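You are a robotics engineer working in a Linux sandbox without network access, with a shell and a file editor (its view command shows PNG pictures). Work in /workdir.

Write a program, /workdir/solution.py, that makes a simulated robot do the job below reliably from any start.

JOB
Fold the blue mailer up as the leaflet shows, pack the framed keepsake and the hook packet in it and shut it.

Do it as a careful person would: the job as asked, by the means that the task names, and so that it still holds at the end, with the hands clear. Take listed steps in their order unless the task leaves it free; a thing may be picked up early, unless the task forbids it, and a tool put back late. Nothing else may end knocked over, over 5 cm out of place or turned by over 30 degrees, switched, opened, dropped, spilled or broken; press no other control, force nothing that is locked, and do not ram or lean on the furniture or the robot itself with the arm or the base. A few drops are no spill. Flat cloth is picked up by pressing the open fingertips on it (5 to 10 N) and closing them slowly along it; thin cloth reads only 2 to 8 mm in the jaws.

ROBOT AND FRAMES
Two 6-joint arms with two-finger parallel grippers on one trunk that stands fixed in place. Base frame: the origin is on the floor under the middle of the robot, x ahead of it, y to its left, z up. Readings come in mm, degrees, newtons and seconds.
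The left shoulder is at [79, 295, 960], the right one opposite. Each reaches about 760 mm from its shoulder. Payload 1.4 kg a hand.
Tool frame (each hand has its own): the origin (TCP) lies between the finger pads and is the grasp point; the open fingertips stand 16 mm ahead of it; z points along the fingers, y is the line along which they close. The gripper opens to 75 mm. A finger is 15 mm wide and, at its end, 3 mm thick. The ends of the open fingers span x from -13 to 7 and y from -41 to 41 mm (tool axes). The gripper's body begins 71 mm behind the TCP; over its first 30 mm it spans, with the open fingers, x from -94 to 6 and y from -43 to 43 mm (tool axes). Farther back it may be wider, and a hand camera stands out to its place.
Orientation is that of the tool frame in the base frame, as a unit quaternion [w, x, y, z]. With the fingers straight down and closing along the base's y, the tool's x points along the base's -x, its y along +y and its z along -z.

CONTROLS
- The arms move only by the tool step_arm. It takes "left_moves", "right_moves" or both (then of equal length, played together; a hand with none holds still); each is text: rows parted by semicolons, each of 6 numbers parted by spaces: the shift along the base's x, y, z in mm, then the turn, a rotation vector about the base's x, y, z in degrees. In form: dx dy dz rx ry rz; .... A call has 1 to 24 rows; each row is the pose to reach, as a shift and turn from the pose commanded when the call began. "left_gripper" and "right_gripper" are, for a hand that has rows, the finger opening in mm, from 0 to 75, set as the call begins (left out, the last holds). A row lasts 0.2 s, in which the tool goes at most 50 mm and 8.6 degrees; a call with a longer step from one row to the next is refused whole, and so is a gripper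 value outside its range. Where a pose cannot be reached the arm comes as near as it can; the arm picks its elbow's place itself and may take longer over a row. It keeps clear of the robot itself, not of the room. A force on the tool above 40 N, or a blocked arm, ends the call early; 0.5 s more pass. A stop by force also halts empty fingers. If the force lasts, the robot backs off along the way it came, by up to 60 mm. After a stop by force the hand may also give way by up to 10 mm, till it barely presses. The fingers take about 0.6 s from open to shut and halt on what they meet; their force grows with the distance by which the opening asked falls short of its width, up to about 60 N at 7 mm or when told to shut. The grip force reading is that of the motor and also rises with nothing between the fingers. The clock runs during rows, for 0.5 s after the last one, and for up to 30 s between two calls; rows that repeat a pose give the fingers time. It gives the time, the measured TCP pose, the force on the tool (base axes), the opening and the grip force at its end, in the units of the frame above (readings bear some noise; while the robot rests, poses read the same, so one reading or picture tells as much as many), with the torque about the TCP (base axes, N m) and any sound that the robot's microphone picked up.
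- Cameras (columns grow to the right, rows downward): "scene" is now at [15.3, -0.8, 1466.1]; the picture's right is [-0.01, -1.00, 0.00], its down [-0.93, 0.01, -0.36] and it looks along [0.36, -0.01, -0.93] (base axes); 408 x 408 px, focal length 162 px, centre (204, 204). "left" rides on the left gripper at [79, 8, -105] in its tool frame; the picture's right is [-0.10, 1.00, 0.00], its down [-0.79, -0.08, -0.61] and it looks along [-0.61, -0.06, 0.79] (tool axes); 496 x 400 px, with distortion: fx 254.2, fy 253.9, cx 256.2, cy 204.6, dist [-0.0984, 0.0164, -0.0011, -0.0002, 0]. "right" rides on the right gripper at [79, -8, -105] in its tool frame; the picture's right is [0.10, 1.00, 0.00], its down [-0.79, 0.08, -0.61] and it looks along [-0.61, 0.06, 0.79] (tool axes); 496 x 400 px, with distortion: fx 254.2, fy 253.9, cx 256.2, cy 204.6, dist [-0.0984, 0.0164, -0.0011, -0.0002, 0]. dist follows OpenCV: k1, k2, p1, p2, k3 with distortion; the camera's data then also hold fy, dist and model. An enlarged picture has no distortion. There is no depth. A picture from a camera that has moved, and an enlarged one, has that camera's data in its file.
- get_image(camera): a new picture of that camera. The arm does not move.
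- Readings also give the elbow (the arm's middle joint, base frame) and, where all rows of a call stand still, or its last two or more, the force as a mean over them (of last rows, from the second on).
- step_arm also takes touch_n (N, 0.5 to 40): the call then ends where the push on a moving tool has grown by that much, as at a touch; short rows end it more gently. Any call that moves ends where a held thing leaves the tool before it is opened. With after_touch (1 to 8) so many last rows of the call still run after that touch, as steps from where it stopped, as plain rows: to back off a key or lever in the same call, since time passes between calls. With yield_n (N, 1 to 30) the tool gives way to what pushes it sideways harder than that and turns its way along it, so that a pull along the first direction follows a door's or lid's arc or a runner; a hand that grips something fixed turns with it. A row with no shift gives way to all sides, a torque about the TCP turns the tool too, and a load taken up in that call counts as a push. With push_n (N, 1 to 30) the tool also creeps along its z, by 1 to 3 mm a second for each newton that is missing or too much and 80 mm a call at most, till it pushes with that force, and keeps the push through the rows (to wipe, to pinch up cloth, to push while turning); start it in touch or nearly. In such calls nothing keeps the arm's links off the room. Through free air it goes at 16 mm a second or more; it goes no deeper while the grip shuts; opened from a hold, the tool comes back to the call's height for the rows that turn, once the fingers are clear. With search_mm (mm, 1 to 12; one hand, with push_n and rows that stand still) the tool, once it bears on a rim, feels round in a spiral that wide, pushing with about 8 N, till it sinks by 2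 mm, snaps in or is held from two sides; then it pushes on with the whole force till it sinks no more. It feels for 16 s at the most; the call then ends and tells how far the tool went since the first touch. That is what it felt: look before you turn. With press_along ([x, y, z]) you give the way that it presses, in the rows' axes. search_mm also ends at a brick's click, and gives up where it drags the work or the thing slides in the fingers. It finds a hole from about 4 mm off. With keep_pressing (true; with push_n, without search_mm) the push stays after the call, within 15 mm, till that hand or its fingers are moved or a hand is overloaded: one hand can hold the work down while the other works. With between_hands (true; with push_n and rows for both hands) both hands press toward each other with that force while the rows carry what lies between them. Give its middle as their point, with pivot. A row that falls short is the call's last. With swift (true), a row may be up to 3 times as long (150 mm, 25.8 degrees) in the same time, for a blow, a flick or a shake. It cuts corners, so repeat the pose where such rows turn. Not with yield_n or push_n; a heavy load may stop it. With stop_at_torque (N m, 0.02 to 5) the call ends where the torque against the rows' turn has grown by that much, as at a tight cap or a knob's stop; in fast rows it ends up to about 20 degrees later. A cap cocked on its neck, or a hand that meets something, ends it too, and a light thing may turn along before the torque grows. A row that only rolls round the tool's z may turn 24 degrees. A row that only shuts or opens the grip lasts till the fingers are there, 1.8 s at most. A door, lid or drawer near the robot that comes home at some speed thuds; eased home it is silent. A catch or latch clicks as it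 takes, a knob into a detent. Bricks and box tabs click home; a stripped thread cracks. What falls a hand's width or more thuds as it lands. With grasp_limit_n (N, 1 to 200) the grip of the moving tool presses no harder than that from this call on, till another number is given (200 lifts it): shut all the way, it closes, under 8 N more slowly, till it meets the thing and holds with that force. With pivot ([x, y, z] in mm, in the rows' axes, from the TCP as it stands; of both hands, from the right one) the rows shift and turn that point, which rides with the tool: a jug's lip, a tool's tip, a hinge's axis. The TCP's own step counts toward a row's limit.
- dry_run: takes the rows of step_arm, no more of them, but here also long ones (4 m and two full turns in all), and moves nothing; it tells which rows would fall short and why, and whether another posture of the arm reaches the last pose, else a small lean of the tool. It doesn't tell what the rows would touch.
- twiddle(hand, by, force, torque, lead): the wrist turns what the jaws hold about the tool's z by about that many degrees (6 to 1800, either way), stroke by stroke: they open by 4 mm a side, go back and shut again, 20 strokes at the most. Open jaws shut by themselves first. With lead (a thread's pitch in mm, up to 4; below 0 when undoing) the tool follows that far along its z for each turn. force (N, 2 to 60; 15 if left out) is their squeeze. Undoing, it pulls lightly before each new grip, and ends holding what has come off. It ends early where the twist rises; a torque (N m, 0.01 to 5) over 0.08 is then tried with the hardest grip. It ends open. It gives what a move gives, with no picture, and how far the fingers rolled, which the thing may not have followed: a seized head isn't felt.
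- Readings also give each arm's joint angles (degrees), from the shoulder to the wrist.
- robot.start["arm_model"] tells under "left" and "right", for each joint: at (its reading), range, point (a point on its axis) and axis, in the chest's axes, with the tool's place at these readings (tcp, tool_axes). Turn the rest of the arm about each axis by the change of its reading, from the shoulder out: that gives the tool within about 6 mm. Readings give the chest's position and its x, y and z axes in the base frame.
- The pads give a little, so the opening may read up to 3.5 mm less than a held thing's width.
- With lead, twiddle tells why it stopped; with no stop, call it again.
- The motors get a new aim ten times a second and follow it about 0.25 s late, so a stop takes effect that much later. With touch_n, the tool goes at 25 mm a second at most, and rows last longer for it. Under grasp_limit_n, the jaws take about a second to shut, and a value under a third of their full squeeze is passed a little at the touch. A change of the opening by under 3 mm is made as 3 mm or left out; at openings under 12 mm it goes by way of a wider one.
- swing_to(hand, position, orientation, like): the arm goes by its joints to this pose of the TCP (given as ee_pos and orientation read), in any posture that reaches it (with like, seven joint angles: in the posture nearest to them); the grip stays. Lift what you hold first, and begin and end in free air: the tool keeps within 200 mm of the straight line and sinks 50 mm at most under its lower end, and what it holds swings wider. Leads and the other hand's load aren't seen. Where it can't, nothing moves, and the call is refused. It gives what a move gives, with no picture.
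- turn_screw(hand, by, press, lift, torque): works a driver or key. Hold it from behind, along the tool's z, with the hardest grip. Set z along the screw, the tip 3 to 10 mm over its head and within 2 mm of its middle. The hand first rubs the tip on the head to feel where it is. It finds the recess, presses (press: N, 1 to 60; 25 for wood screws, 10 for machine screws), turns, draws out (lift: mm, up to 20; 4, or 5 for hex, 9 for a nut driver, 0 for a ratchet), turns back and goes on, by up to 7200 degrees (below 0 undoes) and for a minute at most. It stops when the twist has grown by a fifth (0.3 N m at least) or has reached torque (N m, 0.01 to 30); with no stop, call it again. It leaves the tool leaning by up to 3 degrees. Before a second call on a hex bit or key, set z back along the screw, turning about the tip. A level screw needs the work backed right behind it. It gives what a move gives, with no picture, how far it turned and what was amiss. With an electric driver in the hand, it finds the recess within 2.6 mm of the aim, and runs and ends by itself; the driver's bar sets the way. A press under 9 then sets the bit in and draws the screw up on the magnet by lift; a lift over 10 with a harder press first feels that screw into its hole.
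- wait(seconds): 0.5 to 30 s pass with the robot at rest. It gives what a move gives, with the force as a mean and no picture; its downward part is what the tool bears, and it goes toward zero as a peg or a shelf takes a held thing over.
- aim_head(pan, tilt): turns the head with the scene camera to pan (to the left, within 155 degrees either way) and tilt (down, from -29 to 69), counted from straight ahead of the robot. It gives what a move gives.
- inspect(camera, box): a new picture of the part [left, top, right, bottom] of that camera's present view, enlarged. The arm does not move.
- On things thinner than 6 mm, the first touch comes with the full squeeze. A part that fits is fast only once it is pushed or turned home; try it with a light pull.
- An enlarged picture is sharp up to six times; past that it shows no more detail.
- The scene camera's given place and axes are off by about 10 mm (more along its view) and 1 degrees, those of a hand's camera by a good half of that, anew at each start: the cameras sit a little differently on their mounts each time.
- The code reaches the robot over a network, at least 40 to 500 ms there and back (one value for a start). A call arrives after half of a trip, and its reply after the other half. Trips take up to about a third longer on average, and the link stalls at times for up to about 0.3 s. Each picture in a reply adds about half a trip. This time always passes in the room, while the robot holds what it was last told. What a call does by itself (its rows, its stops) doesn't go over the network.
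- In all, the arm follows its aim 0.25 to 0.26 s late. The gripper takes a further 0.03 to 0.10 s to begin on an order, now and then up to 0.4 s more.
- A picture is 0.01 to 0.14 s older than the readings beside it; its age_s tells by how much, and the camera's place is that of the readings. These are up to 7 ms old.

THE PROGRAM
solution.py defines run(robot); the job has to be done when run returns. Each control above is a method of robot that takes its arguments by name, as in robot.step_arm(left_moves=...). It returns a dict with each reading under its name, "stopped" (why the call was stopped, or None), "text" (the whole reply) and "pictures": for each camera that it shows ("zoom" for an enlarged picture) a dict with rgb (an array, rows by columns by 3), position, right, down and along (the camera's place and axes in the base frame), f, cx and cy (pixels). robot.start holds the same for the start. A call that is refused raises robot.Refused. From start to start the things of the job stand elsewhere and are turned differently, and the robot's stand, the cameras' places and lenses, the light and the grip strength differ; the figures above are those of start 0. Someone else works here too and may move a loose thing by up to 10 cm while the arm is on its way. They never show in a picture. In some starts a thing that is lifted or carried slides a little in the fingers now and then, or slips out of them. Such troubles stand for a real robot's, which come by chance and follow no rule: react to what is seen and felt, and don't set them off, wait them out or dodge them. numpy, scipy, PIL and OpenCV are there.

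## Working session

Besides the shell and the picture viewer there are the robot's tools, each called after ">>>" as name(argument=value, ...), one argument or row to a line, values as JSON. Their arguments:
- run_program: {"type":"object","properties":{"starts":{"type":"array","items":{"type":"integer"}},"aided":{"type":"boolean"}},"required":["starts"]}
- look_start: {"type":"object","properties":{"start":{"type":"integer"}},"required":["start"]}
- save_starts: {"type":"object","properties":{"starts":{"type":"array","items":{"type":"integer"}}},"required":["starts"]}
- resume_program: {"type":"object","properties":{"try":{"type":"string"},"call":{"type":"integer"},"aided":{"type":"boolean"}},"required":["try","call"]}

Start 0 reads:
t: 0.0
left_ee_pos: [329.7, 219.4, 950.1]
left_orientation: [0.0, 0.003, 1.0, 0.004]
left_ft_force: [-0.7, 0.2, -0.3]
left_moment: [0.02, -0.02, 0.02]
left_opening: 75.1
left_finger_force: 0.1
left_joint angles: [14.7, 11.7, 0.0, 98.4, 70.0, 90.4, 14.4]
left_elbow: [131.1, 281.0, 1218.1]
right_ee_pos: [288.1, -425.5, 948.1]
right_orientation: [-0.01, 0.005, 1.0, -0.001]
right_ft_force: [-0.5, -0.6, -1.1]
right_moment: [-0.01, -0.01, -0.01]
right_opening: 75.1
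right_finger_force: 0.0
right_joint angles: [-24.6, 7.3, 0.0, 104.2, 69.4, 90.6, -24.0]
right_elbow: [109.0, -322.0, 1222.0]
chest position: [-0.1, 0.1, 960.1]
chest axes: [[1.0, 0.0004, 0.0], [-0.0004, 1.0, 0.0], [0.0, 0.0, 1.0]]
head pan, tilt: [-0.8, 68.8]
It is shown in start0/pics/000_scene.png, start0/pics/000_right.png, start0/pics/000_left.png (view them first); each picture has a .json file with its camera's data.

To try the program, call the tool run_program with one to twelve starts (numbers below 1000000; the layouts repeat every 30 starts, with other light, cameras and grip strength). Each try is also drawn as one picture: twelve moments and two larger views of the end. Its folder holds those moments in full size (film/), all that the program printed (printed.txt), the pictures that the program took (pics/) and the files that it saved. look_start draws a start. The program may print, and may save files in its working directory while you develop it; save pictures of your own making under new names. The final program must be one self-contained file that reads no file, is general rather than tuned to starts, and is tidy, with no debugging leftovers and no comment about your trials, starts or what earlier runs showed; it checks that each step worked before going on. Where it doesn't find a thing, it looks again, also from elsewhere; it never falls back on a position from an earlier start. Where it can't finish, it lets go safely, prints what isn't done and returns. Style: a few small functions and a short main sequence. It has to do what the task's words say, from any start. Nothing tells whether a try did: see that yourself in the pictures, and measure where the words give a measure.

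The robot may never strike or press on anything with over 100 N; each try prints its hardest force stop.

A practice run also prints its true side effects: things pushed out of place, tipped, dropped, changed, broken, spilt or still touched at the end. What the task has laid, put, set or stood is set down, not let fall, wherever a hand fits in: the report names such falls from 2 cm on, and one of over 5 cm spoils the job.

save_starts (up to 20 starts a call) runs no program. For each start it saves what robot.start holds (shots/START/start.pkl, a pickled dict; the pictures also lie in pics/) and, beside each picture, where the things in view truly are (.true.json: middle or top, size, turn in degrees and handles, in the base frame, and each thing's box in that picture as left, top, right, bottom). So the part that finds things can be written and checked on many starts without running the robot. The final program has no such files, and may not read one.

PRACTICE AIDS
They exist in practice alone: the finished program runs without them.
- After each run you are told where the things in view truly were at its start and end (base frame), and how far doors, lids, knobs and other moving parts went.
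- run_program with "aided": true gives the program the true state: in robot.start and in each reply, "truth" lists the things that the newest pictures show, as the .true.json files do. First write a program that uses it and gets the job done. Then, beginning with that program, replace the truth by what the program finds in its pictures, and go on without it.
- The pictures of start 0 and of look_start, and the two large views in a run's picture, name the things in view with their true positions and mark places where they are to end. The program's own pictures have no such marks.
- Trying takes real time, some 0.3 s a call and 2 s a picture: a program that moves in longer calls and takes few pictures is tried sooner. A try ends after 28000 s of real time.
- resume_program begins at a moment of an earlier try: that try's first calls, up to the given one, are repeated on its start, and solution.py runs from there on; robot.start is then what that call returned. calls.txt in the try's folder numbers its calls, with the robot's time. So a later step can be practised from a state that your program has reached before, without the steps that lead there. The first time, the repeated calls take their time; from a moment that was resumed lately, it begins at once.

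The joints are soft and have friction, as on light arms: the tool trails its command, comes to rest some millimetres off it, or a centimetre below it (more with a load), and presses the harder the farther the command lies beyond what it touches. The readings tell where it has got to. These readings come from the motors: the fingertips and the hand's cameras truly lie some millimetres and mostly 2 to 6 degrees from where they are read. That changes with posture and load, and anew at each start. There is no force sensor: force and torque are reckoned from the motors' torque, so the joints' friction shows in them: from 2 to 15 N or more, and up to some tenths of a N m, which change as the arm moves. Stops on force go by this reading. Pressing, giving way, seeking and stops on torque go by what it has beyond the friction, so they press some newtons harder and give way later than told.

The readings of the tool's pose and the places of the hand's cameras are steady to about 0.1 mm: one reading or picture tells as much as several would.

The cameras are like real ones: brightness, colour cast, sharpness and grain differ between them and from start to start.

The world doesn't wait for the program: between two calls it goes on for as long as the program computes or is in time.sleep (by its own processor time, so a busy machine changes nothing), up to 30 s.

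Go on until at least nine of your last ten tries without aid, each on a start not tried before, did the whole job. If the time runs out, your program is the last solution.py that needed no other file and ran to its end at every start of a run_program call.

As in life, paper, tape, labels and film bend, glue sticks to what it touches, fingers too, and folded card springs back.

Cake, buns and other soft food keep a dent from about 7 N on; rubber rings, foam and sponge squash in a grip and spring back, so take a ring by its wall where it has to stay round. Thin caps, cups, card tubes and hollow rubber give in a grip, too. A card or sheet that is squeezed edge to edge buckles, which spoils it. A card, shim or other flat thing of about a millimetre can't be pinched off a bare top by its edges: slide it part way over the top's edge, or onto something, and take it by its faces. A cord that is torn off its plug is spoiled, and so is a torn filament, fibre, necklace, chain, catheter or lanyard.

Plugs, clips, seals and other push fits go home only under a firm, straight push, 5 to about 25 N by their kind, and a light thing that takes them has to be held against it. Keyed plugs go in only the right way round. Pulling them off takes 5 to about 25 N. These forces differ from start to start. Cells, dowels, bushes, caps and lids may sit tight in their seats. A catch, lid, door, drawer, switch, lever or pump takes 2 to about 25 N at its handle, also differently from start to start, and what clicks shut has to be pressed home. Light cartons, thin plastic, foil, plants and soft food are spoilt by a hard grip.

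```bash
cd /workdir; ls -laR . | head -50; cat start0/pics/*.json; nproc; free -g; python3 --version
```

```text
.:
total 16
drwxr-xr-x  4 agent agent 4096 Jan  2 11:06 .
drwxr-xr-x 22 root  root  4096 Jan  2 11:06 ..
drwxr-xr-x  2 agent agent 4096 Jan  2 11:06 pics
drwxr-xr-x  3 agent agent 4096 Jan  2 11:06 start0

./pics:
total 8
drwxr-xr-x 2 agent agent 4096 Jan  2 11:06 .
drwxr-xr-x 4 agent agent 4096 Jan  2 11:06 ..

./start0:
total 12
drwxr-xr-x 3 agent agent 4096 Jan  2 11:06 .
drwxr-xr-x 4 agent agent 4096 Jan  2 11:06 ..
drwxr-xr-x 2 agent agent 4096 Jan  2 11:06 pics

./start0/pics:
total 772
drwxr-xr-x 2 agent agent   4096 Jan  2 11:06 .
drwxr-xr-x 3 agent agent   4096 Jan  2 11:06 ..
-rw-r--r-- 1 agent agent    274 Jan  1  1970 000_left.json
-rw-r--r-- 1 agent agent 233883 Jan  1  1970 000_left.png
-rw-r--r-- 1 agent agent    273 Jan  1  1970 000_right.json
-rw-r--r-- 1 agent agent 266526 Jan  1  1970 000_right.png
-rw-r--r-- 1 agent agent    192 Jan  1  1970 000_scene.json
-rw-r--r-- 1 agent agent 259064 Jan  1  1970 000_scene.png
{"position": [251.1, 227.0, 1054.1], "right": [0.1024, 0.9947, 0.0085], "down": [0.7858, -0.0861, 0.6125], "along": [0.61, -0.056, -0.7904], "f": 254.2, "cx": 256.2, "cy": 204.6, "fy": 253.9, "dist": [-0.0984, 0.0164, -0.0011, -0.0002, 0], "model": "radial", "age_s": 0.035}{"position": [209.7, -432.3, 1056.1], "right": [-0.089, 0.9961, 0.001], "down": [0.7988, 0.0708, 0.5974], "along": [0.595, 0.054, -0.8019], "f": 254.2, "cx": 256.2, "cy": 204.6, "fy": 253.9, "dist": [-0.0984, 0.0164, -0.0011, -0.0002, 0], "model": "radial", "age_s": 0.033}{"position": [15.3, -0.8, 1466.1], "right": [-0.0138, -0.9999, 0.0], "down": [-0.932, 0.0129, -0.3624], "along": [0.3623, -0.005, -0.932], "f": 162.3, "cx": 204.0, "cy": 204.0, "age_s": 0.038}2
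               total        used        free      shared  buff/cache   available
Mem:               3           0           3           0           0           3
Swap:              0           0           0
Python 3.13.15
```

View /workdir/start0/pics/000_scene.png

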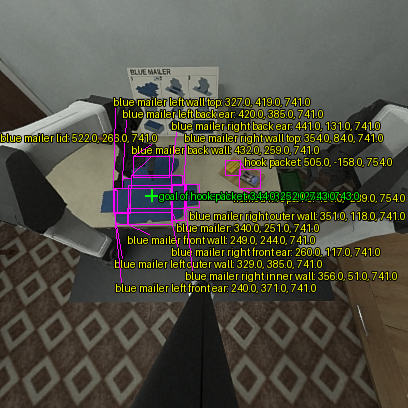

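View /workdir/start0/pics/000_left.png

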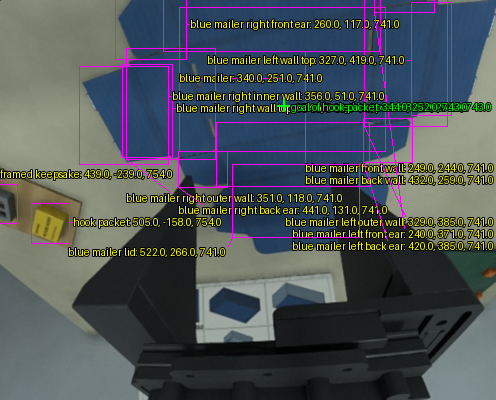

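View /workdir/start0/pics/000_right.png

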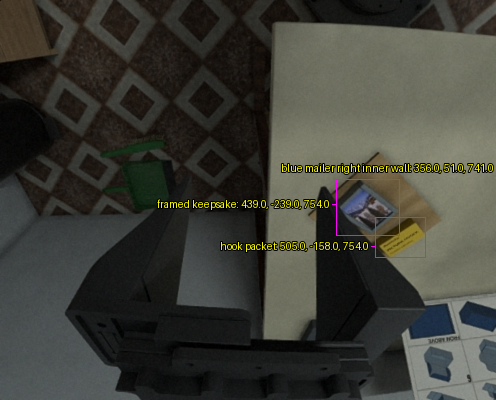

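>>> save_starts(
  starts=[0,1,2,3,4,5,6,7,8,9,10,11,12,13,14,15,16,17,18,19],
)

```text
shots/0: start.pkl, pics/000_scene.true.json, pics/000_right.true.json, pics/000_left.true.json
shots/1: start.pkl, pics/000_scene.true.json, pics/000_right.true.json, pics/000_left.true.json
shots/2: start.pkl, pics/000_scene.true.json, pics/000_right.true.json, pics/000_left.true.json
shots/3: start.pkl, pics/000_scene.true.json, pics/000_right.true.json, pics/000_left.true.json
shots/4: start.pkl, pics/000_scene.true.json, pics/000_right.true.json, pics/000_left.true.json
shots/5: start.pkl, pics/000_scene.true.json, pics/000_right.true.json, pics/000_left.true.json
shots/6: start.pkl, pics/000_scene.true.json, pics/000_right.true.json, pics/000_left.true.json
shots/7: start.pkl, pics/000_scene.true.json, pics/000_right.true.json, pics/000_left.true.json
shots/8: start.pkl, pics/000_scene.true.json, pics/000_right.true.json, pics/000_left.true.json
shots/9: start.pkl, pics/000_scene.true.json, pics/000_right.true.json, pics/000_left.true.json
shots/10: start.pkl, pics/000_scene.true.json, pics/000_right.true.json, pics/000_left.true.json
shots/11: start.pkl, pics/000_scene.true.json, pics/000_right.true.json, pics/000_left.true.json
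shots/12: start.pkl, pics/000_scene.true.json, pics/000_right.true.json, pics/000_left.true.json
shots/13: start.pkl, pics/000_scene.true.json, pics/000_right.true.json, pics/000_left.true.json
shots/14: start.pkl, pics/000_scene.true.json, pics/000_right.true.json, pics/000_left.true.json
shots/15: start.pkl, pics/000_scene.true.json, pics/000_right.true.json, pics/000_left.true.json
shots/16: start.pkl, pics/000_scene.true.json, pics/000_right.true.json, pics/000_left.true.json
shots/17: start.pkl, pics/000_scene.true.json, pics/000_right.true.json, pics/000_left.true.json
shots/18: start.pkl, pics/000_scene.true.json, pics/000_right.true.json, pics/000_left.true.json
shots/19: start.pkl, pics/000_scene.true.json, pics/000_right.true.json, pics/000_left.true.json
```

>>> save_starts(
  starts=[20,21,22,23,24,25,26,27,28,29],
)

```text
shots/20: start.pkl, pics/000_scene.true.json, pics/000_right.true.json, pics/000_left.true.json
shots/21: start.pkl, pics/000_scene.true.json, pics/000_right.true.json, pics/000_left.true.json
shots/22: start.pkl, pics/000_scene.true.json, pics/000_right.true.json, pics/000_left.true.json
shots/23: start.pkl, pics/000_scene.true.json, pics/000_right.true.json, pics/000_left.true.json
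shots/24: start.pkl, pics/000_scene.true.json, pics/000_right.true.json, pics/000_left.true.json
shots/25: start.pkl, pics/000_scene.true.json, pics/000_right.true.json, pics/000_left.true.json
shots/26: start.pkl, pics/000_scene.true.json, pics/000_right.true.json, pics/000_left.true.json
shots/27: start.pkl, pics/000_scene.true.json, pics/000_right.true.json, pics/000_left.true.json
shots/28: start.pkl, pics/000_scene.true.json, pics/000_right.true.json, pics/000_left.true.json
shots/29: start.pkl, pics/000_scene.true.json, pics/000_right.true.json, pics/000_left.true.json
```

```bash
cd /workdir; ls -R shots/0; python3 -c "
import json,pickle
d=json.load(open('shots/0/pics/000_scene.true.json'))
print(type(d))
for x in (d if isinstance(d,list) else d.items()): print(x)
s=pickle.load(open('shots/0/start.pkl','rb'))
for k,v in s.items():
    if k=='pictures':
        for c,p in v.items(): print(c,{a:(b if a!='rgb' else b.shape) for a,b in p.items()})
    else: print(k,':',v)
"; pip list 2>/dev/null
```

```text
shots/0:
pics
start.pkl

shots/0/pics:
000_left.json
000_left.png
000_left.true.json
000_right.json
000_right.png
000_right.true.json
000_scene.json
000_scene.png
000_scene.true.json
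<class 'dict'>
('time_s', 0.0)
('things', [{'name': 'blue mailer', 'centre': [340.0, 251.0, 741.0], 'size': [206.0, 123.0, 3.0], 'yaw': -85.0, 'tilt': 0, 'foot_top_z': [740.0, 743.0], 'box': [128, 185, 172, 212]}, {'name': 'framed keepsake', 'centre': [439.0, -239.0, 754.0], 'size': [58.0, 88.0, 17.0], 'yaw': 145.0, 'tilt': 0, 'foot_top_z': [746.0, 763.0], 'box': [239, 169, 260, 188]}, {'name': 'blue mailer inside', 'top': [344.0, 252.0, 743.0], 'size': [162.0, 96.0], 'yaw': -85.0}, {'name': 'hook packet', 'centre': [505.0, -158.0, 754.0], 'size': [70.0, 44.0, 17.0], 'yaw': 136.0, 'tilt': 0, 'foot_top_z': [746.0, 763.0], 'box': [225, 160, 240, 175]}, {'name': 'blue mailer front wall', 'centre': [249.0, 244.0, 741.0], 'moves': 'turns', 'axis': [-0.08, 1.0, 0.0], 'pivot': [279.0, 246.0, 741.0], 'now': 0.0, 'shut_open': [90.0, 0.0], 'box': [127, 208, 172, 224]}, {'name': 'blue mailer right outer wall', 'centre': [351.0, 118.0, 741.0], 'moves': 'turns', 'axis': [-1.0, -0.08, 0.0], 'pivot': [348.0, 148.0, 741.0], 'now': 0.0, 'shut_open': [90.0, 0.0], 'box': [171, 184, 185, 208]}, {'name': 'blue mailer back wall', 'centre': [432.0, 259.0, 741.0], 'moves': 'turns', 'axis': [0.08, -1.0, 0.0], 'pivot': [401.0, 256.0, 741.0], 'now': -0.0, 'shut_open': [90.0, 0.0], 'box': [131, 175, 171, 188]}, {'name': 'blue mailer right front ear', 'centre': [260.0, 117.0, 741.0], 'handles': [[266.0, 95.0, 741.0]], 'moves': 'turns', 'axis': [-1.0, -0.08, 0.0], 'pivot': [256.0, 144.0, 741.0], 'now': -0.0, 'shut_open': [90.0, 0.0], 'box': [171, 208, 184, 220]}, {'name': 'blue mailer right wall top', 'centre': [354.0, 84.0, 741.0], 'moves': 'turns', 'axis': [-1.0, -0.08, 0.0], 'pivot': [353.0, 87.0, 741.0], 'now': 0.0, 'shut_open': [90.0, 0.0], 'box': [184, 185, 186, 207]}, {'name': 'blue mailer right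 back ear', 'centre': [441.0, 131.0, 741.0], 'handles': [[439.0, 109.0, 741.0]], 'moves': 'turns', 'axis': [-1.0, -0.08, 0.0], 'pivot': [441.0, 159.0, 741.0], 'now': 0.0, 'shut_open': [90.0, 0.0], 'box': [171, 175, 182, 185]}, {'name': 'blue mailer left outer wall', 'centre': [329.0, 385.0, 741.0], 'moves': 'turns', 'axis': [1.0, 0.08, 0.0], 'pivot': [332.0, 354.0, 741.0], 'now': 0.0, 'shut_open': [90.0, 0.0], 'box': [114, 188, 130, 213]}, {'name': 'blue mailer right inner wall', 'centre': [356.0, 51.0, 741.0], 'handles': [[358.0, 29.0, 741.0]], 'moves': 'turns', 'axis': [-1.0, -0.08, 0.0], 'pivot': [354.0, 81.0, 741.0], 'now': 0.0, 'shut_open': [90.0, 0.0], 'box': [185, 184, 199, 207]}, {'name': 'blue mailer left front ear', 'centre': [240.0, 371.0, 741.0], 'handles': [[242.0, 393.0, 741.0]], 'moves': 'turns', 'axis': [1.0, 0.08, 0.0], 'pivot': [240.0, 343.0, 741.0], 'now': -0.0, 'shut_open': [90.0, 0.0], 'box': [115, 212, 128, 224]}, {'name': 'blue mailer left back ear', 'centre': [420.0, 385.0, 741.0], 'handles': [[415.0, 407.0, 741.0]], 'moves': 'turns', 'axis': [1.0, 0.08, 0.0], 'pivot': [425.0, 358.0, 741.0], 'now': 0.0, 'shut_open': [90.0, 0.0], 'box': [122, 178, 131, 188]}, {'name': 'blue mailer lid', 'centre': [522.0, 266.0, 741.0], 'moves': 'turns', 'axis': [0.08, -1.0, 0.0], 'pivot': [462.0, 261.0, 741.0], 'now': -0.0, 'shut_open': [90.0, 0.0], 'box': [133, 156, 169, 177]}, {'name': 'blue mailer left wall top', 'centre': [327.0, 419.0, 741.0], 'moves': 'turns', 'axis': [1.0, 0.08, 0.0], 'pivot': [327.0, 415.0, 741.0], 'now': 0.0, 'shut_open': [90.0, 0.0], 'box': [113, 190, 117, 212]}])
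stopped : None
text : t: 0.0
left_ee_pos: [329.7, 219.4, 950.1]
left_orientation: [0.0, 0.003, 1.0, 0.004]
left_ft_force: [-0.7, 0.2, -0.3]
left_moment: [0.02, -0.02, 0.02]
left_opening: 75.1
left_finger_force: 0.1
left_joint angles: [14.7, 11.7, 0.0, 98.4, 70.0, 90.4, 14.4]
left_elbow: [131.1, 281.0, 1218.1]
right_ee_pos: [288.1, -425.5, 948.1]
right_orientation: [-0.01, 0.005, 1.0, -0.001]
right_ft_force: [-0.5, -0.6, -1.1]
right_moment: [-0.01, -0.01, -0.01]
right_opening: 75.1
right_finger_force: 0.0
right_joint angles: [-24.6, 7.3, 0.0, 104.2, 69.4, 90.6, -24.0]
right_elbow: [109.0, -322.0, 1222.0]
chest position: [-0.1, 0.1, 960.1]
chest axes: [[1.0, 0.0004, 0.0], [-0.0004, 1.0, 0.0], [0.0, 0.0, 1.0]]
head pan, tilt: [-0.8, 68.8]
t : 0.0
left_ee_pos : [329.7, 219.4, 950.1]
left_orientation : [0.0, 0.003, 1.0, 0.004]
left_ft_force : [-0.7, 0.2, -0.3]
left_moment : [0.02, -0.02, 0.02]
left_opening : 75.1
left_finger_force : 0.1
left_joint angles : [14.7, 11.7, 0.0, 98.4, 70.0, 90.4, 14.4]
left_elbow : [131.1, 281.0, 1218.1]
right_ee_pos : [288.1, -425.5, 948.1]
right_orientation : [-0.01, 0.005, 1.0, -0.001]
right_ft_force : [-0.5, -0.6, -1.1]
right_moment : [-0.01, -0.01, -0.01]
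right_opening : 75.1
right_finger_force : 0.0
right_joint angles : [-24.6, 7.3, 0.0, 104.2, 69.4, 90.6, -24.0]
right_elbow : [109.0, -322.0, 1222.0]
chest position : [-0.1, 0.1, 960.1]
chest axes : [[1.0, 0.0004, 0.0], [-0.0004, 1.0, 0.0], [0.0, 0.0, 1.0]]
head pan, tilt : [-0.8, 68.8]
scene {'position': array([ 1.5300e+01, -8.0000e-01,  1.4661e+03]), 'right': array([-0.0138, -0.9999,  0.    ]), 'down': array([-0.932 ,  0.0129, -0.3624]), 'along': array([ 0.3623, -0.005 , -0.932 ]), 'f': 162.3, 'cx': 204.0, 'cy': 204.0, 'age_s': 0.038, 'rgb': (408, 408, 3)}
right {'position': array([ 209.7, -432.3, 1056.1]), 'right': array([-0.089 ,  0.9961,  0.001 ]), 'down': array([0.7988, 0.0708, 0.5974]), 'along': array([ 0.595 ,  0.054 , -0.8019]), 'f': 254.2, 'cx': 256.2, 'cy': 204.6, 'fy': 253.9, 'dist': array([-0.0984,  0.0164, -0.0011, -0.0002,  0.    ]), 'model': 'radial', 'age_s': 0.033, 'rgb': (400, 496, 3)}
left {'position': array([ 251.1,  227. , 1054.1]), 'right': array([0.1024, 0.9947, 0.0085]), 'down': array([ 0.7858, -0.0861,  0.6125]), 'along': array([ 0.61  , -0.056 , -0.7904]), 'f': 254.2, 'cx': 256.2, 'cy': 204.6, 'fy': 253.9, 'dist': array([-0.0984,  0.0164, -0.0011, -0.0002,  0.    ]), 'model': 'radial', 'age_s': 0.035, 'rgb': (400, 496, 3)}
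arm_model : {'left': {'at': [14.71, 11.73, 0.0, 98.38, 69.96, 90.41, 14.39], 'range': [[-148.0, 173.0], [-88.0, 118.0], [0.0, 0.0], [2.0, 175.0], [-88.0, 88.0], [2.0, 178.0], [-118.0, 118.0]], 'point': [[60.0, 300.0, -40.9], [79.3, 294.9, 0.0], [79.3, 294.9, 0.0], [131.2, 281.3, 258.5], [373.7, 217.6, 230.6], [411.8, 207.6, 156.5], [373.7, 217.9, 121.3]], 'axis': [[0.0, 0.0, -1.0], [0.2539, 0.9672, 0.0], [0.0, 0.0, 0.0], [0.2539, 0.9672, 0.0], [0.2539, 0.9672, 0.0], [0.9672, -0.2539, -0.0012], [-0.0006, -0.0073, 1.0]], 'slides': [False, False, False, False, False, False, False], 'tcp': [329.7, 219.1, -9.7], 'tool_axes': [[-1.0, 0.0056, -0.0006], [0.0056, 1.0, 0.0073], [0.0006, 0.0073, -1.0]]}, 'right': {'at': [-24.56, 7.35, 0.0, 104.21, 69.39, 90.56, -24.03], 'range': [[-148.0, 173.0], [-88.0, 118.0], [0.0, 0.0], [2.0, 175.0], [-88.0, 88.0], [2.0, 178.0], [-118.0, 118.0]], 'point': [[60.0, -300.0, -40.9], [78.2, -308.3, 0.0], [78.2, -308.3, 0.0], [108.9, -322.3, 261.8], [336.2, -426.2, 227.6], [371.0, -442.1, 153.0], [334.4, -425.8, 118.3]], 'axis': [[0.0, 0.0, 1.0], [0.4157, 0.9095, 0.0], [0.0, 0.0, 0.0], [0.4157, 0.9095, 0.0], [0.4157, 0.9095, 0.0], [-0.9094, 0.4156, 0.0166], [-0.0191, -0.002, -0.9998]], 'slides': [False, False, False, False, False, False, False], 'tcp': [287.9, -425.6, -11.8], 'tool_axes': [[-0.9998, 0.0092, 0.0191], [0.0092, 1.0, -0.0022], [-0.0191, -0.002, -0.9998]]}}
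```

```bash
cd /workdir; cat > /tmp/a.py <<'E'
import json,pickle
for s in range(30):
    things={}
    for c in ['scene','left','right']:
        for t in json.load(open(f'shots/{s}/pics/000_{c}.true.json'))['things']:
            things[t['name']]=t
    st=pickle.load(open(f'shots/{s}/start.pkl','rb'))
    m=things.get('blue mailer');k=things.get('framed keepsake');h=things.get('hook packet')
    f=lambda t:(t['centre'],t['size'],t['yaw']) if t else None
    print(s,f(m),f(k),f(h), st['head pan, tilt'], st['chest position'])
    print('    ',[n for n in things if 'mailer' not in n], len(things), st['left_ee_pos'],st['right_ee_pos'])
E
python3 /tmp/a.py
python3 - <<'E'
import cv2,numpy as np
ims=[cv2.imread(f'/workdir/shots/{s}/pics/000_scene.png') for s in range(30)]
for j in range(3):
    rows=[np.hstack([i[40:320] for i in ims[j*12+r*4:j*12+r*4+4]]+[np.zeros((280,408,3),np.uint8)]*(4-len(ims[j*12+r*4:j*12+r*4+4]))) for r in range(3) if j*12+r*4<30]
    cv2.imwrite(f'/tmp/m{j}.png',np.vstack(rows))
E
```

```text
0 ([340.0, 251.0, 741.0], [206.0, 123.0, 3.0], -85.0) ([439.0, -239.0, 754.0], [58.0, 88.0, 17.0], 145.0) ([505.0, -158.0, 754.0], [70.0, 44.0, 17.0], 136.0) [-0.8, 68.8] [-0.1, 0.1, 960.1]
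     ['framed keepsake', 'hook packet'] 16 [329.7, 219.4, 950.1] [288.1, -425.5, 948.1]
1 ([388.0, 97.0, 741.0], [206.0, 123.0, 3.0], -56.0) ([455.0, -242.0, 754.0], [58.0, 88.0, 17.0], 16.0) ([477.0, -344.0, 754.0], [70.0, 44.0, 17.0], 7.0) [-1.6, 53.4] [0.1, 0.1, 959.9]
     ['framed keepsake', 'hook packet'] 16 [325.3, 72.7, 951.9] [292.1, -557.5, 952.2]
2 ([449.0, 174.0, 741.0], [206.0, 123.0, 3.0], -86.0) ([644.0, -199.0, 754.0], [58.0, 88.0, 17.0], -60.0) ([550.0, -244.0, 754.0], [70.0, 44.0, 17.0], -69.0) [8.6, 47.2] [-0.0, 0.2, 960.1]
     ['framed keepsake', 'hook packet'] 16 [305.6, 134.7, 1008.2] [331.1, -515.0, 951.9]
3 ([344.0, 115.0, 741.0], [206.0, 123.0, 3.0], -63.0) ([397.0, -209.0, 754.0], [58.0, 88.0, 17.0], 77.0) ([497.0, -240.0, 754.0], [70.0, 44.0, 17.0], 68.0) [-2.7, 68.8] [0.1, 0.1, 959.9]
     ['framed keepsake', 'hook packet'] 16 [258.9, 78.9, 978.6] [314.2, -538.1, 952.4]
4 ([381.0, 49.0, 741.0], [206.0, 123.0, 3.0], -83.0) ([427.0, -342.0, 754.0], [58.0, 88.0, 17.0], -140.0) ([366.0, -256.0, 754.0], [70.0, 44.0, 17.0], -149.0) [-17.3, 67.8] [-0.1, 0.1, 960.1]
     ['framed keepsake', 'hook packet'] 16 [321.6, 77.5, 952.2] [267.3, -577.2, 952.5]
5 ([458.0, 234.0, 741.0], [206.0, 123.0, 3.0], -93.0) ([639.0, -153.0, 754.0], [58.0, 88.0, 17.0], -101.0) ([537.0, -126.0, 754.0], [70.0, 44.0, 17.0], -110.0) [14.5, 57.3] [-0.1, -0.1, 959.9]
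     ['framed keepsake', 'hook packet'] 16 [283.7, 176.0, 1009.8] [286.0, -427.3, 948.8]
6 ([372.0, 51.0, 741.0], [206.0, 123.0, 3.0], -91.0) ([372.0, -333.0, 754.0], [58.0, 88.0, 17.0], 138.0) ([447.0, -260.0, 754.0], [70.0, 44.0, 17.0], 129.0) [-11.0, 63.0] [-0.1, 0.1, 959.9]
     ['framed keepsake', 'hook packet', 'goods board'] 16 [266.4, 63.9, 1006.6] [344.1, -276.9, 951.5]
7 ([384.0, 87.0, 741.0], [206.0, 123.0, 3.0], -97.0) ([438.0, -250.0, 754.0], [58.0, 88.0, 17.0], 37.0) ([495.0, -339.0, 754.0], [70.0, 44.0, 17.0], 28.0) [-15.5, 57.1] [-0.1, 0.0, 959.9]
     ['framed keepsake', 'hook packet'] 16 [321.1, 78.3, 951.8] [288.5, -563.8, 952.4]
8 ([484.0, 198.0, 741.0], [206.0, 123.0, 3.0], -81.0) ([496.0, -135.0, 754.0], [58.0, 88.0, 17.0], 94.0) ([601.0, -134.0, 754.0], [70.0, 44.0, 17.0], 85.0) [14.2, 64.8] [-0.0, -0.0, 960.1]
     ['framed keepsake', 'hook packet'] 16 [356.3, 171.6, 951.1] [351.1, -488.7, 952.3]
9 ([445.0, 162.0, 741.0], [206.0, 123.0, 3.0], -114.0) ([543.0, -333.0, 754.0], [58.0, 88.0, 17.0], -158.0) ([510.0, -233.0, 754.0], [70.0, 44.0, 17.0], -167.0) [-0.7, 59.2] [0.1, -0.1, 960.2]
     ['framed keepsake', 'hook packet', 'goods board'] 11 [333.3, 513.3, 953.1] [318.5, -534.4, 952.8]
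10 ([389.0, 60.0, 741.0], [206.0, 123.0, 3.0], -93.0) ([585.0, -194.0, 754.0], [58.0, 88.0, 17.0], -82.0) ([480.0, -201.0, 754.0], [70.0, 44.0, 17.0], -91.0) [-5.6, 59.4] [0.1, -0.1, 960.0]
     ['framed keepsake', 'hook packet', 'goods board'] 16 [264.1, 59.2, 995.4] [329.2, -215.6, 950.6]
11 ([321.0, 7.0, 741.0], [206.0, 123.0, 3.0], -100.0) ([424.0, -310.0, 754.0], [58.0, 88.0, 17.0], -73.0) ([322.0, -334.0, 754.0], [70.0, 44.0, 17.0], -82.0) [-14.3, 68.8] [-0.1, -0.0, 960.0]
     ['framed keepsake', 'hook packet'] 16 [271.9, -11.0, 953.6] [196.4, -524.7, 1000.9]
12 ([490.0, 263.0, 741.0], [206.0, 123.0, 3.0], -101.0) ([572.0, -207.0, 754.0], [58.0, 88.0, 17.0], -130.0) ([496.0, -135.0, 754.0], [70.0, 44.0, 17.0], -139.0) [9.8, 59.5] [-0.2, -0.0, 959.9]
     ['framed keepsake', 'hook packet', 'goods board'] 11 [282.3, 568.5, 951.6] [358.2, -472.1, 951.3]
13 ([402.0, 137.0, 741.0], [206.0, 123.0, 3.0], -71.0) ([450.0, -352.0, 754.0], [58.0, 88.0, 17.0], -137.0) ([385.0, -270.0, 754.0], [70.0, 44.0, 17.0], -146.0) [-10.9, 53.7] [-0.0, -0.2, 960.0]
     ['framed keepsake', 'hook packet'] 16 [315.8, 98.2, 951.4] [247.1, -483.9, 999.5]
14 ([459.0, 122.0, 741.0], [206.0, 123.0, 3.0], -127.0) ([475.0, -233.0, 754.0], [58.0, 88.0, 17.0], 18.0) ([500.0, -335.0, 754.0], [70.0, 44.0, 17.0], 9.0) [-10.3, 61.3] [-0.2, -0.1, 959.9]
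     ['framed keepsake', 'hook packet', 'goods board'] 10 [276.2, 444.9, 998.5] [306.8, -547.6, 951.7]
15 ([454.0, 266.0, 741.0], [206.0, 123.0, 3.0], -107.0) ([494.0, -202.0, 754.0], [58.0, 88.0, 17.0], 147.0) ([558.0, -119.0, 754.0], [70.0, 44.0, 17.0], 138.0) [5.3, 59.5] [-0.0, -0.0, 960.0]
     ['framed keepsake', 'hook packet'] 16 [334.2, 207.8, 973.2] [289.5, -419.7, 1002.4]
16 ([424.0, 219.0, 741.0], [206.0, 123.0, 3.0], -85.0) ([601.0, -134.0, 754.0], [58.0, 88.0, 17.0], 19.0) ([629.0, -235.0, 754.0], [70.0, 44.0, 17.0], 10.0) [2.0, 67.2] [0.2, -0.1, 960.1]
     ['framed keepsake', 'hook packet'] 16 [349.0, 181.9, 950.6] [281.8, -439.8, 1001.3]
17 ([428.0, 74.0, 741.0], [206.0, 123.0, 3.0], -120.0) ([484.0, -241.0, 754.0], [58.0, 88.0, 17.0], 23.0) ([518.0, -340.0, 754.0], [70.0, 44.0, 17.0], 14.0) [-4.6, 58.3] [-0.0, -0.1, 959.9]
     ['framed keepsake', 'hook packet', 'goods board'] 10 [354.9, 478.3, 951.8] [234.9, -492.3, 1021.5]
18 ([458.0, 157.0, 741.0], [206.0, 123.0, 3.0], -68.0) ([487.0, -176.0, 754.0], [58.0, 88.0, 17.0], 114.0) ([586.0, -139.0, 754.0], [70.0, 44.0, 17.0], 105.0) [0.9, 59.4] [0.1, 0.2, 960.0]
     ['framed keepsake', 'hook packet'] 16 [356.2, 165.5, 951.0] [273.8, -452.4, 993.1]
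19 ([424.0, 221.0, 741.0], [206.0, 123.0, 3.0], -102.0) ([530.0, -169.0, 754.0], [58.0, 88.0, 17.0], -71.0) ([428.0, -197.0, 754.0], [70.0, 44.0, 17.0], -80.0) [7.7, 53.1] [0.0, 0.1, 960.1]
     ['framed keepsake', 'hook packet'] 16 [319.9, 235.0, 1023.7] [354.1, -488.5, 949.8]
20 ([367.0, 147.0, 741.0], [206.0, 123.0, 3.0], -87.0) ([489.0, -318.0, 754.0], [58.0, 88.0, 17.0], 166.0) ([523.0, -218.0, 754.0], [70.0, 44.0, 17.0], 157.0) [0.3, 55.4] [-0.1, -0.1, 960.0]
     ['framed keepsake', 'hook packet'] 16 [303.1, 141.6, 1001.1] [315.6, -536.9, 952.1]
21 ([328.0, 28.0, 741.0], [206.0, 123.0, 3.0], -108.0) ([469.0, -239.0, 754.0], [58.0, 88.0, 17.0], 10.0) ([480.0, -344.0, 754.0], [70.0, 44.0, 17.0], 1.0) [-14.6, 65.7] [-0.0, -0.1, 959.9]
     ['framed keepsake', 'hook packet'] 16 [271.3, 17.8, 977.6] [218.0, -511.8, 974.9]
22 ([414.0, 246.0, 741.0], [206.0, 123.0, 3.0], -110.0) ([422.0, -157.0, 754.0], [58.0, 88.0, 17.0], 128.0) ([510.0, -99.0, 754.0], [70.0, 44.0, 17.0], 119.0) [14.0, 49.9] [0.0, 0.1, 960.0]
     ['framed keepsake', 'hook packet'] 16 [306.5, 252.0, 1004.1] [292.8, -416.3, 949.2]
23 ([456.0, 99.0, 741.0], [206.0, 123.0, 3.0], -90.0) ([574.0, -291.0, 754.0], [58.0, 88.0, 17.0], -35.0) ([509.0, -373.0, 754.0], [70.0, 44.0, 17.0], -44.0) [-8.8, 55.6] [-0.1, -0.1, 960.0]
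     ['framed keepsake', 'hook packet', 'goods board'] 12 [353.5, 479.9, 951.9] [237.6, -491.4, 992.5]
24 ([342.0, 151.0, 741.0], [206.0, 123.0, 3.0], -90.0) ([283.0, -235.0, 754.0], [58.0, 88.0, 17.0], 120.0) ([377.0, -189.0, 754.0], [70.0, 44.0, 17.0], 111.0) [2.5, 64.0] [-0.0, 0.0, 960.1]
     ['framed keepsake', 'hook packet', 'goods board'] 16 [309.0, 127.3, 952.0] [348.8, -180.8, 951.1]
25 ([447.0, 157.0, 741.0], [206.0, 123.0, 3.0], -83.0) ([424.0, -161.0, 754.0], [58.0, 88.0, 17.0], 90.0) ([529.0, -169.0, 754.0], [70.0, 44.0, 17.0], 81.0) [2.2, 58.7] [-0.1, -0.1, 959.9]
     ['framed keepsake', 'hook packet'] 16 [289.9, 164.5, 1008.6] [272.5, -450.7, 972.1]
26 ([461.0, 68.0, 741.0], [206.0, 123.0, 3.0], -56.0) ([586.0, -284.0, 754.0], [58.0, 88.0, 17.0], -103.0) ([486.0, -254.0, 754.0], [70.0, 44.0, 17.0], -112.0) [-1.6, 52.1] [-0.0, 0.1, 960.0]
     ['framed keepsake', 'hook packet', 'goods board'] 11 [282.1, 434.1, 973.6] [240.1, -490.4, 987.2]
27 ([363.0, 114.0, 741.0], [206.0, 123.0, 3.0], -93.0) ([374.0, -257.0, 754.0], [58.0, 88.0, 17.0], -57.0) ([282.0, -308.0, 754.0], [70.0, 44.0, 17.0], -66.0) [-4.3, 60.7] [0.1, -0.0, 960.0]
     ['framed keepsake', 'hook packet'] 16 [310.2, 116.1, 951.5] [241.1, -486.7, 1009.6]
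28 ([421.0, 211.0, 741.0], [206.0, 123.0, 3.0], -67.0) ([492.0, -179.0, 754.0], [58.0, 88.0, 17.0], -29.0) ([435.0, -268.0, 754.0], [70.0, 44.0, 17.0], -38.0) [-2.6, 52.7] [-0.1, 0.1, 959.9]
     ['framed keepsake', 'hook packet'] 16 [341.9, 198.4, 950.6] [343.1, -499.2, 953.0]
29 ([438.0, 134.0, 741.0], [206.0, 123.0, 3.0], -64.0) ([507.0, -260.0, 754.0], [58.0, 88.0, 17.0], -33.0) ([443.0, -344.0, 754.0], [70.0, 44.0, 17.0], -42.0) [2.1, 68.8] [0.2, -0.0, 959.9]
     ['framed keepsake', 'hook packet', 'goods board'] 13 [276.5, 443.6, 980.1] [248.7, -480.8, 1011.4]
```

View /tmp/m0.png

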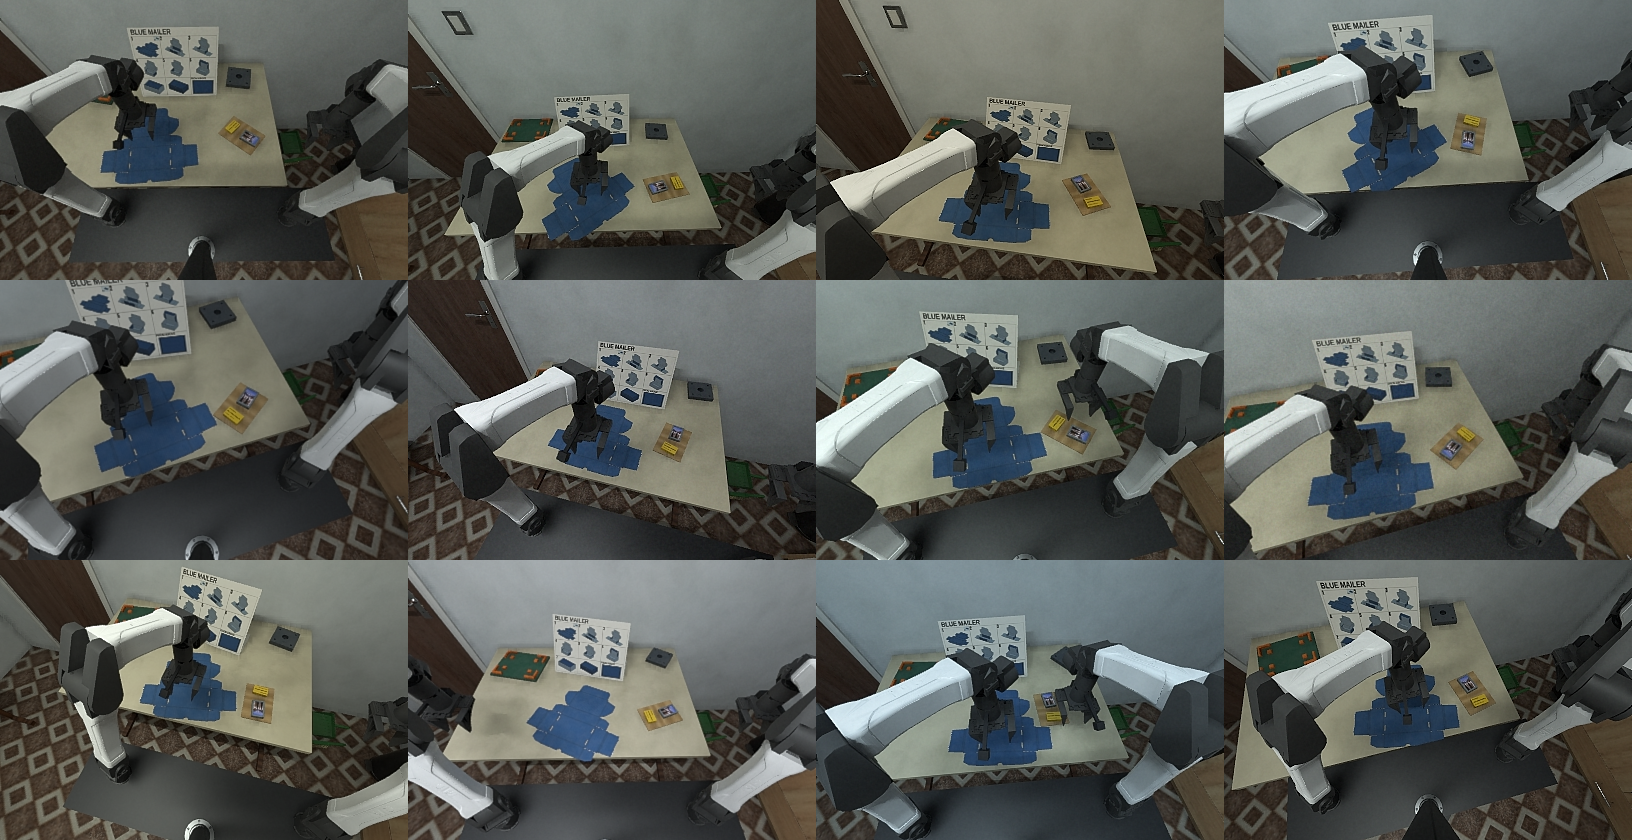

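```bash
cd /workdir; cat > solution.py <<'E'
import numpy as np, cv2
def save(n,r,c):
    cv2.imwrite(n+'.png', r['pictures'][c]['rgb'][:,:,::-1])
def run(robot):
    print(dir(robot))
    print(robot.start.keys())
    print(robot.start.get('truth'))
    r=robot.get_image(camera='scene')
    print(r['text'])
    save('s',r,'scene')
    r=robot.inspect(camera='scene',box=[140,90,225,175])
    print(r['text']); print({k:(v if k!='rgb' else v.shape) for k,v in r['pictures']['zoom'].items()})
    save('leaf',r,'zoom')
    r=robot.inspect(camera='scene',box=[110,150,220,250])
    save('blank',r,'zoom')
    r=robot.inspect(camera='scene',box=[220,160,290,230])
    save('goods',r,'zoom')
    r=robot.step_arm(left_moves='0 0 10 0 0 0')
    print(r.keys()); print(r['text'])
E
```

```text
(no output)
```

>>> run_program(
  starts=[9],
  aided=true,
)

```text
start 9: the program ran to its end; ended at 1 s after 5 calls; force stops 0; side effects: none; picture: runs/003_start9/film.png
truly, at the start (base frame, mm): blue mailer middle [445.0, 162.0, 741.0], turned -114.0 degrees; framed keepsake middle [543.0, -333.0, 754.0], turned -158.0 degrees; blue mailer inside top [448.0, 160.0, 743.0], turned -114.0 degrees; hook packet middle [510.0, -233.0, 754.0], turned -167.0 degrees; blue mailer left front ear middle [414.0, 315.0, 741.0], turned to -0.0 degrees (shut 90.0, open 0.0); blue mailer left inner wall middle [527.0, 346.0, 741.0], turned to 0.0 degrees (shut 90.0, open 0.0); blue mailer left wall top middle [513.0, 315.0, 741.0], turned to 0.0 degrees (shut 90.0, open 0.0); blue mailer left outer wall middle [499.0, 284.0, 741.0], turned to 0.0 degrees (shut 90.0, open 0.0); blue mailer front wall middle [361.0, 199.0, 741.0], turned to 0.0 degrees (shut 90.0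, open 0.0); goods board middle [529.0, -290.0, 743.0], turned -162.0 degrees; blue mailer left back ear middle [579.0, 241.0, 741.0], turned to 0.0 degrees (shut 90.0, open 0.0)
truly, at the end (base frame, mm): blue mailer middle [445.0, 162.0, 741.0], turned -114.0 degrees; framed keepsake middle [543.0, -333.0, 754.0], turned -158.0 degrees; blue mailer inside top [448.0, 160.0, 743.0], turned -114.0 degrees; hook packet middle [510.0, -233.0, 754.0], turned -167.0 degrees; blue mailer left front ear middle [414.0, 315.0, 741.0], turned to -0.0 degrees (shut 90.0, open 0.0); blue mailer left inner wall middle [527.0, 346.0, 741.0], turned to 0.0 degrees (shut 90.0, open 0.0); blue mailer left wall top middle [513.0, 315.0, 741.0], turned to 0.0 degrees (shut 90.0, open 0.0); blue mailer left outer wall middle [499.0, 284.0, 741.0], turned to 0.0 degrees (shut 90.0, open 0.0); blue mailer front wall middle [361.0, 199.0, 741.0], turned to 0.0 degrees (shut 90.0, open 0.0); goods board middle [529.0, -290.0, 743.0], turned -162.0 degrees; blue mailer left back ear middle [579.0, 241.0, 741.0], turned to 0.0 degrees (shut 90.0, open 0.0)
truly, parts that move: blue mailer left front ear turns from 90 (shut) to 0 (open) degrees: -0 at the start, -0 to -0 on the way, -0 at the end; blue mailer left inner wall turns from 90 (shut) to 0 (open) degrees: 0 at the start, 0 to 0 on the way, 0 at the end; blue mailer left wall top turns from 90 (shut) to 0 (open) degrees: 0 at the start, 0 to 0 on the way, 0 at the end; blue mailer left outer wall turns from 90 (shut) to 0 (open) degrees: 0 at the start, 0 to 0 on the way, 0 at the end; blue mailer front wall turns from 90 (shut) to 0 (open) degrees: 0 at the start, 0 to 0 on the way, 0 at the end; blue mailer left back ear turns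 from 90 (shut) to 0 (open) degrees: 0 at the start, 0 to 0 on the way, 0 at the end
_open': [90.0, 0.0]}, {'name': 'blue mailer left wall top', 'centre': [513.0, 315.0, 741.0], 'moves': 'turns', 'axis': [0.91, -0.41, 0.0], 'pivot': [512.0, 312.0, 741.0], 'now': 0.0, 'shut_open': [90.0, 0.0]}, {'name': 'blue mailer left outer wall', 'centre': [499.0, 284.0, 741.0], 'moves': 'turns', 'axis': [0.91, -0.41, 0.0], 'pivot': [487.0, 256.0, 741.0], 'now': 0.0, 'shut_open': [90.0, 0.0]}, {'name': 'blue mailer front wall', 'centre': [361.0, 199.0, 741.0], 'moves': 'turns', 'axis': [0.41, 0.91, 0.0], 'pivot': [389.0, 187.0, 741.0], 'now': 0.0, 'shut_open': [90.0, 0.0]}, {'name': 'goods board', 'centre': [529.0, -290.0, 743.0], 'size': [140.0, 200.0, 6.0], 'yaw': -162.0, 'tilt': 0, 'foot_top_z': [740.0, 746.0]}, {'name': 'blue mailer left back ear', 'centre': [579.0, 241.0, 741.0], 'handles': [[585.0, 263.0, 741.0]], 'moves': 'turns', 'axis': [0.91, -0.41, 0.0], 'pivot': [570.0, 215.0, 741.0], 'now': 0.0, 'shut_open': [90.0, 0.0]}]
taken
4.80 times; it has an f, cx and cy of its own
{'position': array([ 2.9200e+01, -9.0000e-01,  1.4774e+03]), 'right': array([-0.0115, -0.9999,  0.    ]), 'down': array([-0.8592,  0.0099, -0.5115]), 'along': array([ 0.5114, -0.0059, -0.8593]), 'f': 820.7, 'cx': 307.2, 'cy': 547.2, 'age_s': 0.046, 'rgb': (408, 408, 3)}
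dict_keys(['stopped', 'text', 't', 'left_ee_pos', 'left_orientation', 'left_ft_force', 'left_moment', 'left_opening', 'left_finger_force', 'left_joint angles', 'left_elbow', 'right_ee_pos', 'right_orientation', 'right_ft_force', 'right_moment', 'right_opening', 'right_finger_force', 'right_joint angles', 'right_elbow', "left joints allow a turn about the tool's z of", 'chest position', 'chest axes', 'head pan, tilt', 'truth', 'pictures'])
t: 1.2
left_ee_pos: [332.6, 513.5, 958.6]
left_orientation: [0.003, -0.007, 1.0, 0.004]
left_ft_force: [-2.7, -1.7, -4.5]
left_moment: [0.03, -0.04, -0.01]
left_opening: 75.0
left_finger_force: 0.1
left_joint angles: [-34.0, 24.0, 0.0, 80.2, 75.1, 90.2, -33.2]
left_elbow: [166.0, 370.9, 1201.1]
right_ee_pos: [318.4, -534.5, 952.8]
right_orientation: [0.003, 0.006, 1.0, -0.004]
right_ft_force: [0.0, 0.1, -0.5]
right_moment: [0.04, 0.03, 0.03]
right_opening: 75.0
right_finger_force: 0.0
right_joint angles: [-37.8, 24.2, 0.0, 81.2, 73.9, 90.2, -37.1]
right_elbow: [161.1, -379.1, 1200.9]
left joints allow a turn about the tool's z of: [80.0, -160.0]
chest position: [0.1, -0.1, 960.2]
chest axes: [[1.0, 0.0, 0.0], [0.0, 1.0, 0.0], [0.0, 0.0, 1.0]]
head pan, tilt: [-0.7, 59.2]
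```

```bash
cd /workdir; ls -R runs/003_start9 | head -60; head -c 1500 runs/003_start9/printed.txt; cat runs/003_start9/calls.txt; python3 -c "
import cv2,numpy as np
d='runs/003_start9/'
a=[cv2.resize(cv2.imread(d+n+'.png'),None,fx=2,fy=2,interpolation=cv2.INTER_CUBIC) for n in ['leaf','blank']]
print([x.shape for x in a])
cv2.imwrite('/tmp/a.png',a[0]);cv2.imwrite('/tmp/b.png',a[1])"
```

```text
runs/003_start9:
blank.png
calls.txt
film
film.png
goods.png
leaf.png
pics
printed.txt
s.png
solution.py

runs/003_start9/film:
00_0s.png
01_0s.png
02_0s.png
03_0s.png
04_0s.png
05_0s.png
06_0s.png
07_0s.png
08_0s.png
09_1s.png
10_1s.png
11_1s.png

runs/003_start9/pics:
000_left.json
000_left.png
000_right.json
000_right.png
000_scene.json
000_scene.png
001_scene.json
001_scene.png
002_zoom.json
002_zoom.png
003_zoom.json
003_zoom.png
004_zoom.json
004_zoom.png
['Refused', '__class__', '__copy__', '__deepcopy__', '__delattr__', '__dict__', '__dir__', '__doc__', '__eq__', '__firstlineno__', '__format__', '__ge__', '__getattr__', '__getattribute__', '__getstate__', '__gt__', '__hash__', '__init__', '__init_subclass__', '__le__', '__lt__', '__module__', '__ne__', '__new__', '__reduce__', '__reduce_ex__', '__repr__', '__setattr__', '__sizeof__', '__static_attributes__', '__str__', '__subclasshook__', '__weakref__', '_answer', '_n', 'start']
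dict_keys(['stopped', 'text', 't', 'left_ee_pos', 'left_orientation', 'left_ft_force', 'left_moment', 'left_opening', 'left_finger_force', 'left_joint angles', 'left_elbow', 'right_ee_pos', 'right_orientation', 'right_ft_force', 'right_moment', 'right_opening', 'right_finger_force', 'right_joint angles', 'right_elbow', 'chest position', 'chest axes', 'head pan, tilt', 'truth', 'pictures', 'arm_model'])
[{'name': 'blue mailer', 'centre': [445.0, 162.0, 741.0], 'size': [206.0, 123.0, 3.0], 'yaw': -114.0, 'tilt': 0, 'foot_top_z': [740.0, 743.0]}, {'name': 'framed keepsake', 'centre': [543.0, -333.0, 754.0], 'size': [58.0, 88.0, 17.0], 'yaw': -158.0, 'tilt': 0, 'foot_top_z': [746.0, 763.0]}, {'name': 'blue mailer inside', 'top': [448.0, 160.0, 743.0], 'size': [162.0, 96.0], 'yaw': -114.0}, {'name': 'hook packet', 'centre': [510.0, -233.0, 754.0], 'size': [70.0, 44.0, 17.0], 'yaw': -167.0, 'tilt': 0, 'foot_top_z': [746.0, 763.0]}, {'name': 'blue mailer left front ear', 'centre': [414.0, 315.0, 741.0], 'ha1 0.1 s get_image
2 0.2 s inspect
3 0.3 s inspect
4 0.4 s inspect
5 1.2 s step_arm
[(816, 816, 3), (816, 816, 3)]
```

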